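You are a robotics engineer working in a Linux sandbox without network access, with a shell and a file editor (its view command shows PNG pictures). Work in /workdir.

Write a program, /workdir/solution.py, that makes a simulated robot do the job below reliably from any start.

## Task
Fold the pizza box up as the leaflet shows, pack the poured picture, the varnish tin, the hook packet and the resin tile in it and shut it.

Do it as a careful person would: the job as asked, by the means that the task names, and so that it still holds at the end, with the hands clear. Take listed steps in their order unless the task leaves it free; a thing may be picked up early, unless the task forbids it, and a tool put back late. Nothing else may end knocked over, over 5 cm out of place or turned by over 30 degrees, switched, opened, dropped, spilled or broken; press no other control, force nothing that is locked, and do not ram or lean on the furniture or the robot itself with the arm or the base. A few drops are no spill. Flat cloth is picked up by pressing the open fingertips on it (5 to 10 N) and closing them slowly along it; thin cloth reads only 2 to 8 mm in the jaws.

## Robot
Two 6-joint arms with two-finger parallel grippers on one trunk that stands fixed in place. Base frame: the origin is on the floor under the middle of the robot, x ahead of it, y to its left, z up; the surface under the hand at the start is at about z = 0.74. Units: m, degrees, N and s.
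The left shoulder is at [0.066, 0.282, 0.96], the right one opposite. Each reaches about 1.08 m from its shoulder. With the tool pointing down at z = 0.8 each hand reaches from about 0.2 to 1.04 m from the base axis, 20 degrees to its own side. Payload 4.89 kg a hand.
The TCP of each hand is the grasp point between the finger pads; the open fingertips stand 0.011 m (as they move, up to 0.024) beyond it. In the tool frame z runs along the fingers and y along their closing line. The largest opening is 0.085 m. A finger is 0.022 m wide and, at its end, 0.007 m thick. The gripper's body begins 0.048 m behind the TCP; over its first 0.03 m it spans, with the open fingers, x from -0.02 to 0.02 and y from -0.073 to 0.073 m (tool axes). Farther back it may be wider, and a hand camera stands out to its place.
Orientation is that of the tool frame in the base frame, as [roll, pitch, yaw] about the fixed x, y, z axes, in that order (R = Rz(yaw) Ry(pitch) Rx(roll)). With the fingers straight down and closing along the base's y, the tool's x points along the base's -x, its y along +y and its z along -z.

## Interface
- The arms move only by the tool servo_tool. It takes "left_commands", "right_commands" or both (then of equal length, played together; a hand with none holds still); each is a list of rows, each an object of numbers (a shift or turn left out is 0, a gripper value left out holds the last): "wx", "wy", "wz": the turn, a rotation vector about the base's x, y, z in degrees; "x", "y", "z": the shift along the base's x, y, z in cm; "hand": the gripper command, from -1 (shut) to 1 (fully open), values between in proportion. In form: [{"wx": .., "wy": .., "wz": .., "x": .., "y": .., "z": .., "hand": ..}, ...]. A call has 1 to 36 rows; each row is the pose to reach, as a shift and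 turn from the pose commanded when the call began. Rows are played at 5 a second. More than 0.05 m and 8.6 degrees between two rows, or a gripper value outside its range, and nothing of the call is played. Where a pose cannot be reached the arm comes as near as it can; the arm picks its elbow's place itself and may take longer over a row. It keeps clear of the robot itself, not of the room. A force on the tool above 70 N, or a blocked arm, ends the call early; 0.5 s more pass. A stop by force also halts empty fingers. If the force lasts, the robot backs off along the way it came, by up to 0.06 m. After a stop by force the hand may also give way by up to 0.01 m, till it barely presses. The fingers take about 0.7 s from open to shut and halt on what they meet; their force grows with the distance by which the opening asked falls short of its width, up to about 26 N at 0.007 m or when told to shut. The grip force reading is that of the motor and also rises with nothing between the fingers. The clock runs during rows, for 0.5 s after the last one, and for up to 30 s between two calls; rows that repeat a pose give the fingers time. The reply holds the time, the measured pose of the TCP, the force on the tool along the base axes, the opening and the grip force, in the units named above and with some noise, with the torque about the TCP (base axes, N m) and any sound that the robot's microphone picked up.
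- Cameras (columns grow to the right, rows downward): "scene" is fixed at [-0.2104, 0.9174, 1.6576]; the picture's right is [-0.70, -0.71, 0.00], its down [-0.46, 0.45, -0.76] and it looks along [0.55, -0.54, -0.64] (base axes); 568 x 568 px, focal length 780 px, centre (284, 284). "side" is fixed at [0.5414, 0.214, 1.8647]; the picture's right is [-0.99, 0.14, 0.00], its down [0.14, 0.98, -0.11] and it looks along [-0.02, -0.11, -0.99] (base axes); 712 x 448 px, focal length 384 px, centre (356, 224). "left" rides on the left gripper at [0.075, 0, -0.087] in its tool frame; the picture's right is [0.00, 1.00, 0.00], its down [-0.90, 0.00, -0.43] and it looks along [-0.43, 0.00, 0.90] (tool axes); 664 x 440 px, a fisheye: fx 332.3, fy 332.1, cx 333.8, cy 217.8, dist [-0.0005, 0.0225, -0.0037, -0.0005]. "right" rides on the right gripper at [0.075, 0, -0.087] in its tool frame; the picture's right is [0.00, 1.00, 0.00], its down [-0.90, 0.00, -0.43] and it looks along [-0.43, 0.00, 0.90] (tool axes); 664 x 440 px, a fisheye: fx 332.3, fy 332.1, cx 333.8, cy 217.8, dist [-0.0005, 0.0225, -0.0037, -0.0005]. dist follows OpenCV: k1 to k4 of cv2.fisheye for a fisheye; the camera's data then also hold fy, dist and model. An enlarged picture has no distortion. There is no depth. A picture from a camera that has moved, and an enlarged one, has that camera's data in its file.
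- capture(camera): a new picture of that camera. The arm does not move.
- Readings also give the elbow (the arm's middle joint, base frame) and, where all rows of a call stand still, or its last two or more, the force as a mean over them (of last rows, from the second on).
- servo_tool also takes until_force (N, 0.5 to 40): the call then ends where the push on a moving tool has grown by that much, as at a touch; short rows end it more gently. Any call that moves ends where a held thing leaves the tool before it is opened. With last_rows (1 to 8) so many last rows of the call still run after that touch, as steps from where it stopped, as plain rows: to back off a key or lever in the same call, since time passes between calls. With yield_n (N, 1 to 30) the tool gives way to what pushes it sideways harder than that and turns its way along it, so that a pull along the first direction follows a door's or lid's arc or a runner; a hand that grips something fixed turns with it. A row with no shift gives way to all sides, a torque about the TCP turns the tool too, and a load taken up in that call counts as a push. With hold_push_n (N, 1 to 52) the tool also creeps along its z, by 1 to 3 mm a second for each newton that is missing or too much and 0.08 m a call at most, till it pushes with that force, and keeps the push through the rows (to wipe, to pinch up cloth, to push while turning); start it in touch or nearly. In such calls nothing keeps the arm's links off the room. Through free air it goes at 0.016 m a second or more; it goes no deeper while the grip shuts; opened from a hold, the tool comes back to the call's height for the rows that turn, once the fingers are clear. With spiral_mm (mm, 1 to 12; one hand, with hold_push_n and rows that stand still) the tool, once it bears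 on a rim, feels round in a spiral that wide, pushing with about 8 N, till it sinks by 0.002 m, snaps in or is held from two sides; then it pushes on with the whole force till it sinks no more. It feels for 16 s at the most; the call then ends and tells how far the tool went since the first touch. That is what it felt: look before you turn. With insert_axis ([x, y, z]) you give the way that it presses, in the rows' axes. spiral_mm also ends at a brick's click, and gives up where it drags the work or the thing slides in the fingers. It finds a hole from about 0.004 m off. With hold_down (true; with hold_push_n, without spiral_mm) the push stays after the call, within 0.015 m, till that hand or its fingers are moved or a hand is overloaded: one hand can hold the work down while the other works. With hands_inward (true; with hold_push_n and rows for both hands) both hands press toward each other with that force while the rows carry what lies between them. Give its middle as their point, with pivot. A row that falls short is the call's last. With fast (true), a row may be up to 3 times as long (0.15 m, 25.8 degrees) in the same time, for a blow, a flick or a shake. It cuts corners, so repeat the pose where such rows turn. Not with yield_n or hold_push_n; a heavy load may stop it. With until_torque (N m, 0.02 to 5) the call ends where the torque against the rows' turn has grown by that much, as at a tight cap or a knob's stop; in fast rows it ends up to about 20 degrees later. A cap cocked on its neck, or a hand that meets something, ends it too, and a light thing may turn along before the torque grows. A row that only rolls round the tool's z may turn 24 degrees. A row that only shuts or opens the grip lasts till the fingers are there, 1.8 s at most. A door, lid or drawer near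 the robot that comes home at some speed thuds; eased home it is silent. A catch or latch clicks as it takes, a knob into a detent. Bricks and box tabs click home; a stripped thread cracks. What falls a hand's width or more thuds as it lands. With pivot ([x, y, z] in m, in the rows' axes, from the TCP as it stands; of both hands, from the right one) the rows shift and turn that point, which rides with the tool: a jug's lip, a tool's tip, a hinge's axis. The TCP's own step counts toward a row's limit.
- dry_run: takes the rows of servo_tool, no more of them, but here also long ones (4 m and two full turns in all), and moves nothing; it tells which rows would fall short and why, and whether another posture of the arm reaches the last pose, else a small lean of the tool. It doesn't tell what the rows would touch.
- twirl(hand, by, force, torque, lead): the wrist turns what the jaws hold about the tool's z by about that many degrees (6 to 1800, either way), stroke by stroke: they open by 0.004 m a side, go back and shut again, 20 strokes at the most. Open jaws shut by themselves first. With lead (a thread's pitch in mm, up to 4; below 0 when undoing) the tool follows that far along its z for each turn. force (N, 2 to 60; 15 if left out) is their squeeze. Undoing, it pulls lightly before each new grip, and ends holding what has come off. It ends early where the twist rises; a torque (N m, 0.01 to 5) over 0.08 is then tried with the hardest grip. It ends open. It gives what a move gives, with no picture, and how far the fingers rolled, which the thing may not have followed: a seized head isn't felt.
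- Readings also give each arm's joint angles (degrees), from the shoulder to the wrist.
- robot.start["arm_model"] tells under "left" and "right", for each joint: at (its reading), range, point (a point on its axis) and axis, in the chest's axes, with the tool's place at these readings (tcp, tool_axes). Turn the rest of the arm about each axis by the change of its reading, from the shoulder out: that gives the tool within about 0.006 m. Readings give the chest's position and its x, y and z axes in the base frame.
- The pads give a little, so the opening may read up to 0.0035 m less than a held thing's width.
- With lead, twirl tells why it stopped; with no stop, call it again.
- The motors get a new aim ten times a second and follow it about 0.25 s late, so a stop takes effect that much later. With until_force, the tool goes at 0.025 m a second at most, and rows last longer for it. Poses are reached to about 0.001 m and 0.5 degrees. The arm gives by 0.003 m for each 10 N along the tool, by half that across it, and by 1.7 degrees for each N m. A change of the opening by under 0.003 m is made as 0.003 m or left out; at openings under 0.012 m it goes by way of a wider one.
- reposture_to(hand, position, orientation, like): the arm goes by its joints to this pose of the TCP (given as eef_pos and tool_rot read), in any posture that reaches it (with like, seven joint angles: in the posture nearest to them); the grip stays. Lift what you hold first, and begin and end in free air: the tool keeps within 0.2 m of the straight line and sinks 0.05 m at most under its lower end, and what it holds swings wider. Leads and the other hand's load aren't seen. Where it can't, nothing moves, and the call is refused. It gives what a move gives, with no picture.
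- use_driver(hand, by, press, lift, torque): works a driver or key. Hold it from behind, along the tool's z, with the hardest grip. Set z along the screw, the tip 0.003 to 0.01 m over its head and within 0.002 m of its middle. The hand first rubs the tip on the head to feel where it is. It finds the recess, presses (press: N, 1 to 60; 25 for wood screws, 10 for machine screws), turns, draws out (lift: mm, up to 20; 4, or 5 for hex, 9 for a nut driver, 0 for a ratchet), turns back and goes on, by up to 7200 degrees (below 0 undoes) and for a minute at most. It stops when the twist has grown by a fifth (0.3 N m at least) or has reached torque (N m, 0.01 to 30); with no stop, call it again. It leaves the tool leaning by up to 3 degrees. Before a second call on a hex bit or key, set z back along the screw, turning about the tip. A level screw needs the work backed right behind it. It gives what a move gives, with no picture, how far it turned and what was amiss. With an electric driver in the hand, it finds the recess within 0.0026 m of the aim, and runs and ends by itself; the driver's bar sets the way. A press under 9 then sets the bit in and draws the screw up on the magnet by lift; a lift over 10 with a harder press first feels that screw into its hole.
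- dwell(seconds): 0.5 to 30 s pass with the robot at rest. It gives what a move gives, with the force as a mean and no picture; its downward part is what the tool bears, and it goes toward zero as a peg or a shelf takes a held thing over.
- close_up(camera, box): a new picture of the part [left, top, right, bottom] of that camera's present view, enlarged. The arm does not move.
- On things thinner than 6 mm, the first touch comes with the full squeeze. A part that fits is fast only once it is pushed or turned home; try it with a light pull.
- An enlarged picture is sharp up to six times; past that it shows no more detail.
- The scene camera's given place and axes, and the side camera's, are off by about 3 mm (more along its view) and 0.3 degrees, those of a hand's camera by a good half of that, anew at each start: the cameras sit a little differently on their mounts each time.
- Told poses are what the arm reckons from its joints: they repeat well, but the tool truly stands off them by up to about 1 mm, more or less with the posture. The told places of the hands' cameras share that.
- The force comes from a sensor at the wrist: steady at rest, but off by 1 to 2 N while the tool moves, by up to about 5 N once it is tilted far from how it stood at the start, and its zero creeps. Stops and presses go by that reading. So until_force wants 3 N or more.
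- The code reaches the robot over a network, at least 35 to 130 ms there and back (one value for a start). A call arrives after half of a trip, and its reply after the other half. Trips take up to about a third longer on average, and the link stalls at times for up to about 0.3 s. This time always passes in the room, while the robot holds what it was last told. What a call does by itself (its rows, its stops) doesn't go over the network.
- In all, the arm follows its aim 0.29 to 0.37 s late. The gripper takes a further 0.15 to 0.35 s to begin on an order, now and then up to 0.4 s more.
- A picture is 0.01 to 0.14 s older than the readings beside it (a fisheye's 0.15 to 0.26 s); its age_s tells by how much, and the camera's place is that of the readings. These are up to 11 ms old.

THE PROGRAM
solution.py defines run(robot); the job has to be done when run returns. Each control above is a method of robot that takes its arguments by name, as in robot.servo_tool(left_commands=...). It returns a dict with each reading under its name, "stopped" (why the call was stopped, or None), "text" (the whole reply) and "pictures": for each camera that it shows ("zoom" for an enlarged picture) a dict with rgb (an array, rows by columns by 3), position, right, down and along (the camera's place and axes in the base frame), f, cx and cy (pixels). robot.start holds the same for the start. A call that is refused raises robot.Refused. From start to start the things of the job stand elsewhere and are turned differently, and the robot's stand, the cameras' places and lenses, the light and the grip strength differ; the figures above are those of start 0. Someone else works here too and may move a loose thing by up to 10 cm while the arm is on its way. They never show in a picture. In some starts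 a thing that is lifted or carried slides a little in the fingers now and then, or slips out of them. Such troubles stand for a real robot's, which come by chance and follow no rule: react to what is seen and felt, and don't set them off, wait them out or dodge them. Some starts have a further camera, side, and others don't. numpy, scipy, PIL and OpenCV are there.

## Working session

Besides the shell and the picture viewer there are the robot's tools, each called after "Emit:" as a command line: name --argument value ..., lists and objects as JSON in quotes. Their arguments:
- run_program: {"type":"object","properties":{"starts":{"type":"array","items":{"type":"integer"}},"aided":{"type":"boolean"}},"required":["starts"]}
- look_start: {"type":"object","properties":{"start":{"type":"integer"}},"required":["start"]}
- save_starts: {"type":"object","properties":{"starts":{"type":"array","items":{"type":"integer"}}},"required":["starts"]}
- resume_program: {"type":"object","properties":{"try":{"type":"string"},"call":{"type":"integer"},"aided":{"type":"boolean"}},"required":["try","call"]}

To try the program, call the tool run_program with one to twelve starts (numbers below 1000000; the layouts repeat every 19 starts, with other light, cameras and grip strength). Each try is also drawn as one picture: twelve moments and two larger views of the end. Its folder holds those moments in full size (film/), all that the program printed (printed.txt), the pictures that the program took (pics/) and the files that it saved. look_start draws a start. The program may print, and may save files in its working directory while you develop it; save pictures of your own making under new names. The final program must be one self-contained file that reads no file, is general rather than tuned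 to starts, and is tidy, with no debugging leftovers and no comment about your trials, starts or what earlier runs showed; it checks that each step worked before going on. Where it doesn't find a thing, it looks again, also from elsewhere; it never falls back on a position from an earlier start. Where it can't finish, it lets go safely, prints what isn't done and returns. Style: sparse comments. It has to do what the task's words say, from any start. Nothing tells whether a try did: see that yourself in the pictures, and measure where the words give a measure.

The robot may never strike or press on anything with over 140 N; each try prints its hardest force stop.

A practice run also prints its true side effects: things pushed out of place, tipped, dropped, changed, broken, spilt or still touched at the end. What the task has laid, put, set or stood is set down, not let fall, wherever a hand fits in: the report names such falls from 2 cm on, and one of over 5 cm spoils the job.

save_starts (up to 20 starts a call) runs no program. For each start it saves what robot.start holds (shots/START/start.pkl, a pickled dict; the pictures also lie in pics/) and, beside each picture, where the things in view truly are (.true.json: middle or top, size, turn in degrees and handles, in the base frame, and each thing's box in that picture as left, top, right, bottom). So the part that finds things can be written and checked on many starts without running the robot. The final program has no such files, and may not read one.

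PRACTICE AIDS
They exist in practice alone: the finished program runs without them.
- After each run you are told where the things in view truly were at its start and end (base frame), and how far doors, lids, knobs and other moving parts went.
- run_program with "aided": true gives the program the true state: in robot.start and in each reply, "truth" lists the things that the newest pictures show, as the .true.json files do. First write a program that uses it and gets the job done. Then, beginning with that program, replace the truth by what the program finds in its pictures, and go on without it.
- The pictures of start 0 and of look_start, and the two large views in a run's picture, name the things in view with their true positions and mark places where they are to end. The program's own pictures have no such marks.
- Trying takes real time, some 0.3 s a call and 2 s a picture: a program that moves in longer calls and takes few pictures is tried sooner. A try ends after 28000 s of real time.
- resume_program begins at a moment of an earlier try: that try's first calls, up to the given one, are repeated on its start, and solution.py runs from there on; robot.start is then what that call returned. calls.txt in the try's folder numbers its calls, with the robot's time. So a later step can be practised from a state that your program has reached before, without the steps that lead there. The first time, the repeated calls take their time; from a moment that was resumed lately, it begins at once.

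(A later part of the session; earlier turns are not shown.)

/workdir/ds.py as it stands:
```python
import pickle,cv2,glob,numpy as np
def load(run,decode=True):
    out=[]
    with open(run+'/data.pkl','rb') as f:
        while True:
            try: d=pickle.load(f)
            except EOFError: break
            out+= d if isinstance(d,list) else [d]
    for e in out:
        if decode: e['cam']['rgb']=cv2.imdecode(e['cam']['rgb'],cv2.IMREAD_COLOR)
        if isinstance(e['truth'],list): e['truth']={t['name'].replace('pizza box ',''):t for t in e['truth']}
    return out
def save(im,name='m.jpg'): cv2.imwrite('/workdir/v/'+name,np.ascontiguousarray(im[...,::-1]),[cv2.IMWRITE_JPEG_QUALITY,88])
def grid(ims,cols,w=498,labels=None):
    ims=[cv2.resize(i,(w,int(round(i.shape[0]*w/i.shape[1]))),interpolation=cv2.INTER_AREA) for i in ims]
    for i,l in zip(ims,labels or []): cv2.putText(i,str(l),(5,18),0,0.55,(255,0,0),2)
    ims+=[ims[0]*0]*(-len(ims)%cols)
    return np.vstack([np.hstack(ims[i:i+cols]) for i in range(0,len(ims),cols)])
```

View /workdir/start0/pics/000_scene.png

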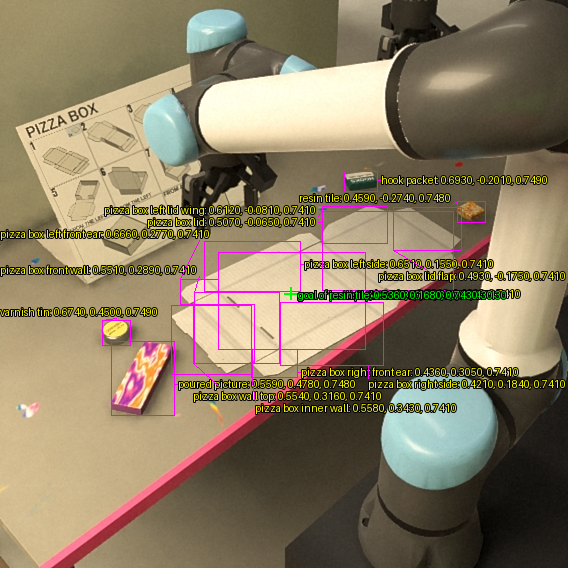

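```bash
cd /workdir && for s in 32 28; do W=190 ./L $s pack shut 035 | head -24; done; python3 - <<'E'
from ds import *
N={'picture': 'poured picture', 'tin': 'varnish tin', 'hooks': 'hook packet', 'tile': 'resin tile'}
for run in sorted(glob.glob('runs/03[345]_*')):
    D=load(run,False); last={}; out=[]
    for i,e in enumerate(D):
        for n,k in N.items():
            t=e['truth'].get(k)
            if not t: continue
            c=np.array(t['centre'])
            if n in last and e['tag']!='held '+n and last[n][1]!='held '+n and np.linalg.norm(c-last[n][0])>0.006:
                out.append(f"{n} {e['stage'][:6]}/{e['tag']} t{e['clock']:.0f} d{np.round((c-last[n][0])*1000)} y{t['yaw']-last[n][2]:.0f} tilt{t['tilt']}")
            last[n]=(c,e['tag'],t['yaw'])
    print(run[5:],out[:4])
E
```

```text
#### /workdir/runs/035_start32
#### /workdir/runs/035_start28
== pack
  item picture ('[241 -348 8]', -152, 0)
  item picture ('[241 -348 8]', -152, 0)
541 gripped picture F[241 -349 24]f[0 -1 1]w50 lid=4 box[0 0]y0 
  held picture ('[-0 0 15]', 1) w50
556 down F[-0 51 27]f[-1 -0 2]w50 bw=31 box[0 0]y0 ['stopped in row 23 (left hand): the force on the tool changed by as much as was asked; the commanded pose now lies on the']
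560 seen  bw=31 lid=4 box[0 0]y0 
  item picture ('[-0 50 11]', -180, 0)
  item tin ('[3 -307 9]', 106, 0)
  item tin ('[3 -307 9]', 106, 0)
575 gripped tin F[3 -307 25]f[-1 -0 1]w45 lid=4 box[0 0]y0 
  held tin ('[0 0 16]', 0) w45
588 down F[-49 -24 28]f[-0 -1 1]w45 bw=31 box[0 0]y0 ['stopped in row 23 (left hand): the force on the tool changed by as much as was asked; the commanded pose now lies on the']
593 seen  bw=31 box[0 0]y0 
  item tin ('[-49 -24 12]', 104, 0)
  item hooks ('[321 303 9]', 98, 0)
  item hooks ('[321 303 9]', 98, 0)
612 gripped hooks L[322 304 23]f[0 1 -0]w58 lid=4 box[0 0]y0 
  held hooks ('[1 0 14]', 0) w58
629 down L[2 -20 26]f[1 1 -0]w58 bw=31 box[0 0]y0 ['stopped in row 23 (right hand): the force on the tool changed by as much as was asked; the commanded pose now lies on th']
634 seen  bw=31 box[0 0]y0 
  item hooks ('[2 -20 12]', 0, 0)
  item tile ('[16 474 8]', 1, 0)
033_start0 []
033_start10 []
033_start12 []
033_start3 []
034_start0 []
034_start10 []
035_start21 []Traceback (most recent call last):
  File "<stdin>", line 11, in <module>
TypeError: unsupported format string passed to NoneType.__format__
```

```bash
cd /workdir && W=190 ./L 28 pack shut 035 | tail -n +24 | head -14; W=190 ./L 32 make fold_sides 035 | head -20;  python3 - <<'E'
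from ds import *
N={'picture': 'poured picture', 'tin': 'varnish tin', 'hooks': 'hook packet', 'tile': 'resin tile'}
for run in sorted(glob.glob('runs/035_*')):
    D=load(run,False); last={}; out=[]
    for i,e in enumerate(D):
        for n,k in N.items():
            t=e['truth'].get(k)
            if not t: continue
            c=np.array(t['centre'])
            if n in last and e['tag']!='held '+n and last[n][1]!='held '+n and np.linalg.norm(c-last[n][0])>0.006:
                out.append(f"{n} {e['stage'][:6]}/{e['tag']} #{i} d{np.round((c-last[n][0])*1000)} y{t['yaw']-last[n][2]:.0f} tilt{t['tilt']}")
            last[n]=(c,e['tag'],t['yaw'])
    print(run[5:],out[:4])
E
ls runs/035_start32; grep -il "slip" -r runs/035_start32 runs/035_start28 | head
```

```text
  item tile ('[16 474 8]', 1, 0)
  item tile ('[16 474 8]', 1, 0)
655 gripped tile L[16 474 25]f[0 1 -0]w42 bw=31 lid=4 box[0 0]y0 
663 lost L[180 36 92]f[1 1 0]w34 bw=31 lid=4 box[0 0]y0 ['stopped in row 16 (right hand): the held thing left the tool; the commanded pose is now the measured one']
  item tile ('[175 96 8]', 89, 0)
  item tile ('[175 96 8]', 89, 0)
685 gripped tile L[175 97 25]f[-0 0 -0]w42 bw=31 lid=4 box[-72 -163]y29 
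  held tile ('[-0 1 17]', 0) w42
697 down L[50 -24 25]f[-1 0 1]w42  box[-215 -204]y77t165 ['stopped in row 23 (right hand): the force on the tool changed by as much as was asked; the commanded pose now lies on th']
703 seen   box[-215 -204]y77t165 
  item tile ('[-116 298 8]', 13, 0)
== shut
#### /workdir/runs/035_start32
== make_room
  item picture ('[153 -245 8]', -75, 0)
  item picture ('[153 -245 8]', -75, 0)
22 gripped picture F[153 -245 24]f[-0 0 1]w50  box[0 0]y0 
25 lost F[82 -280 56]f[-0 -0 0]w42  box[0 0]y0 ['stopped in row 7 (left hand): the held thing left the tool; the commanded pose is now the measured one']
  item picture ('[109 -266 8]', -49, 0)
  item tin ('[-197 117 9]', -113, 0)
  item tin ('[-171 205 9]', -115, 0)
  item tin ('[-171 205 9]', -115, 0)
41 gripped tin F[-170 205 25]f[-0 -0 0]w46  box[0 0]y0 
  held tin ('[-0 1 16]', 0) w46
48 down F[-155 241 25]f[0 -1 1]w46  box[0 0]y0 ['stopped in row 13 (left hand): the force on the tool changed by as much as was asked; the commanded pose now lies on the']
52 ASTRAY [-85 220 -64] F[-155 241 57]f[0 0 -0]w54  box[0 0]y0 ['left hand out of reach, approached as far as the arm can: row 1 (row 1: the arm would meet the other arm; short by 0.025']
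  item tin ('[-155 241 9]', -112, 0)
55 ASTRAY [140 -4 30] F[-155 241 57]f[0 0 -0]w85  box[0 0]y0 ['right hand out of reach, approached as far as the arm can: row 2 (row 2: the arm would meet the other arm; short by 0.03']
  item tin ('[-155 241 9]', -112, 0)
57 ASTRAY [140 -4 100] F[-155 241 57]f[-0 0 -0]w85  box[0 0]y0 ['right hand out of reach, approached as far as the arm can: row 2 (row 2: the arm would meet the other arm; short by 0.01']
  item tin ('[-155 241 9]', -112, 0)
63 gripped tin F[-155 241 57]f[0 0 -0]w85  box[0 0]y0 
035_start21 []
035_start23 ['picture pack/held hooks #66 d[-30.  66.   0.] y2 tilt0', 'tin pack/held hooks #66 d[-26.  62.   0.] y2 tilt0', 'picture pack/box #67 d[-5. 18.  0.] y1 tilt0', 'tin pack/box #67 d[-3. 18.  0.] y1 tilt0']
035_start25 []
035_start28 ['tile pack/item tile #76 d[165. 375.   0.] y88 tilt0', 'picture pack/item tile #77 d[-30. 153.   0.] y29 tilt0', 'tin pack/item tile #77 d[-60. 118.   0.] y25 tilt0', 'hooks pack/item tile #77 d[-61. 142.   0.] y26 tilt0']
035_start30 []
035_start32 ['picture make_r/item picture #8 d[-43.  23.   0.] y26 tilt0', 'tin make_r/item tin #10 d[ 23. -89.   0.] y-2 tilt0']
035_start34 ['hooks pack/item hooks #66 d[-52. 452.   0.] y89 tilt0']
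035_start8 []
calls.txt
data.pkl
film
film.png
log.txt
pics
printed.txt
solution.py
```

```bash
cd /workdir && W=190 ./L 23 make fold_ears 035 | tail -n 16;  W=190 ./L 23 raise_lid shut 035 | grep -v "  item" | head -30; cat runs/035_start23/printed.txt | head -20
```

```text
== fold_sides
56 hold L[0 65 24]f[-3 1 49]w42  box[0 0]y0 
60 seen L[0 65 24]f[-4 2 49]w42  box[0 0]y-1 
66 under F[-114 -52 27]f[-2 -1 -2]w40 L[3 66 26]f[1 1 4]w39 bw=1 ls=10 rbe=1 box[8 1]y1t1 ['stopped in row 15 (left hand): the force on the tool passed its limit at 70 N (the readings are fr
70 over F[-36 -50 27]f[-3 -2 13]w41 L[3 66 25]f[1 1 3]w39 rbe=1 box[46 16]y12 
83 seen L[4 66 25]f[1 1 4]w39 ls=10 rbe=1 box[46 16]y12 
87 ASTRAY [-0 -0 2] F[127 -50 34]f[0 0 1]w40 L[-31 57 25]f[1 1 4]w39 ls=10 rbe=1 box[-1 0]y0 
93 pried F[103 -50 48]f[-1 -0 -0]w40 L[-32 57 25]f[-0 1 5]w39 ls=10 rbe=1 rs=1 box[-8 2]y-1 
98 under F[102 -50 49]f[-1 0 -0]w40 L[-32 57 25]f[-1 1 5]w39 ls=10 rbe=1 rs=1 box[-18 4]y-3 
107 pried F[100 -50 47]f[-1 0 -1]w40 L[-32 57 25]f[-1 1 5]w39 ls=10 rbe=1 rs=1 box[-18 4]y-3 
112 under F[102 -50 49]f[-0 1 -0]w40 L[-32 57 25]f[-1 1 5]w39 ls=10 rbe=1 rs=1 box[-17 4]y-3 
121 pried F[98 -50 45]f[-1 0 -1]w40 L[-32 57 25]f[-1 1 5]w39 ls=10 rbe=1 rs=1 box[-17 4]y-3 
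126 under F[102 -50 49]f[-0 0 -0]w40 L[-32 57 25]f[-1 1 5]w39 ls=10 rbe=1 rs=1 box[-17 4]y-3 
131 over F[38 -50 26]f[2 -1 10]w42 L[-32 57 25]f[-1 1 5]w39 ls=10 rbe=1 rs=1 box[-17 4]y-3 
143 seen L[-32 57 25]f[-0 1 5]w39 ls=10 rbe=1 rs=1 box[-17 4]y-3 
== fold_ears
#### /workdir/runs/035_start23
== raise_lid
489 seen  llw=95 lf=55 rlw=96 box[-1 -1]y-0 
494 brace F[-0 -106 70]f[-2 0 3]w0 llw=95 lf=55 rlw=95 box[0 47]y-0 
502 flap gripped F[-0 -106 70]f[-2 1 3]w0 L[-0 349 38]f[1 0 0]w0 llw=95 lf=54 rlw=95 box[0 47]y-0 
506 lid up F[-0 -106 70]f[-3 1 3]w0  box[0 47]y-0 
519 lid free F[-0 -106 70]f[-2 1 3]w0 llw=95 rlw=95 box[0 46]y-0 
525 seen  lf=54 box[0 46]y-0 
== pack
544 gripped picture L[328 281 25]f[-2 0 5]w50  box[0 0]y-0 
  held picture ('[-1 1 17]', 0) w50
560 down L[1 51 28]f[-0 0 2]w50  box[0 0]y-0 ['stopped in row 23 (left hand): the force on the tool changed by as much as was asked; the commanded pose now lies on the']
565 seen   box[0 0]y-0 
585 gripped tin L[158 393 25]f[-1 0 1]w45  box[0 0]y-1 
  held tin ('[-2 1 16]', 0) w45
603 down L[-49 -24 28]f[-1 1 2]w45  box[0 0]y-1 ['stopped in row 23 (left hand): the force on the tool changed by as much as was asked; the commanded pose now lies on the']
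608 seen   box[0 0]y-1 
625 gripped hooks F[228 -473 23]f[-2 0 -0]w57  box[0 0]y0 
  held hooks ('[0 -0 14]', 0) w57
637 down F[1 -19 57]f[-2 -1 0]w57  box[-19 75]y2 ['stopped in row 14 (right hand): the force on the tool changed by as much as was asked; the commanded pose now lies on th']
641 seen   box[-20 93]y3 
659 gripped tile F[-108 -651 25]f[-2 -1 0]w42  box[0 0]y0 
  held tile ('[0 0 17]', 0) w42
672 down F[50 -25 55]f[-1 -1 0]w42  box[9 66]y10 ['stopped in row 15 (right hand): the force on the tool changed by as much as was asked; the commanded pose now lies on th']
677 seen   box[4 87]y11 
== shut
```

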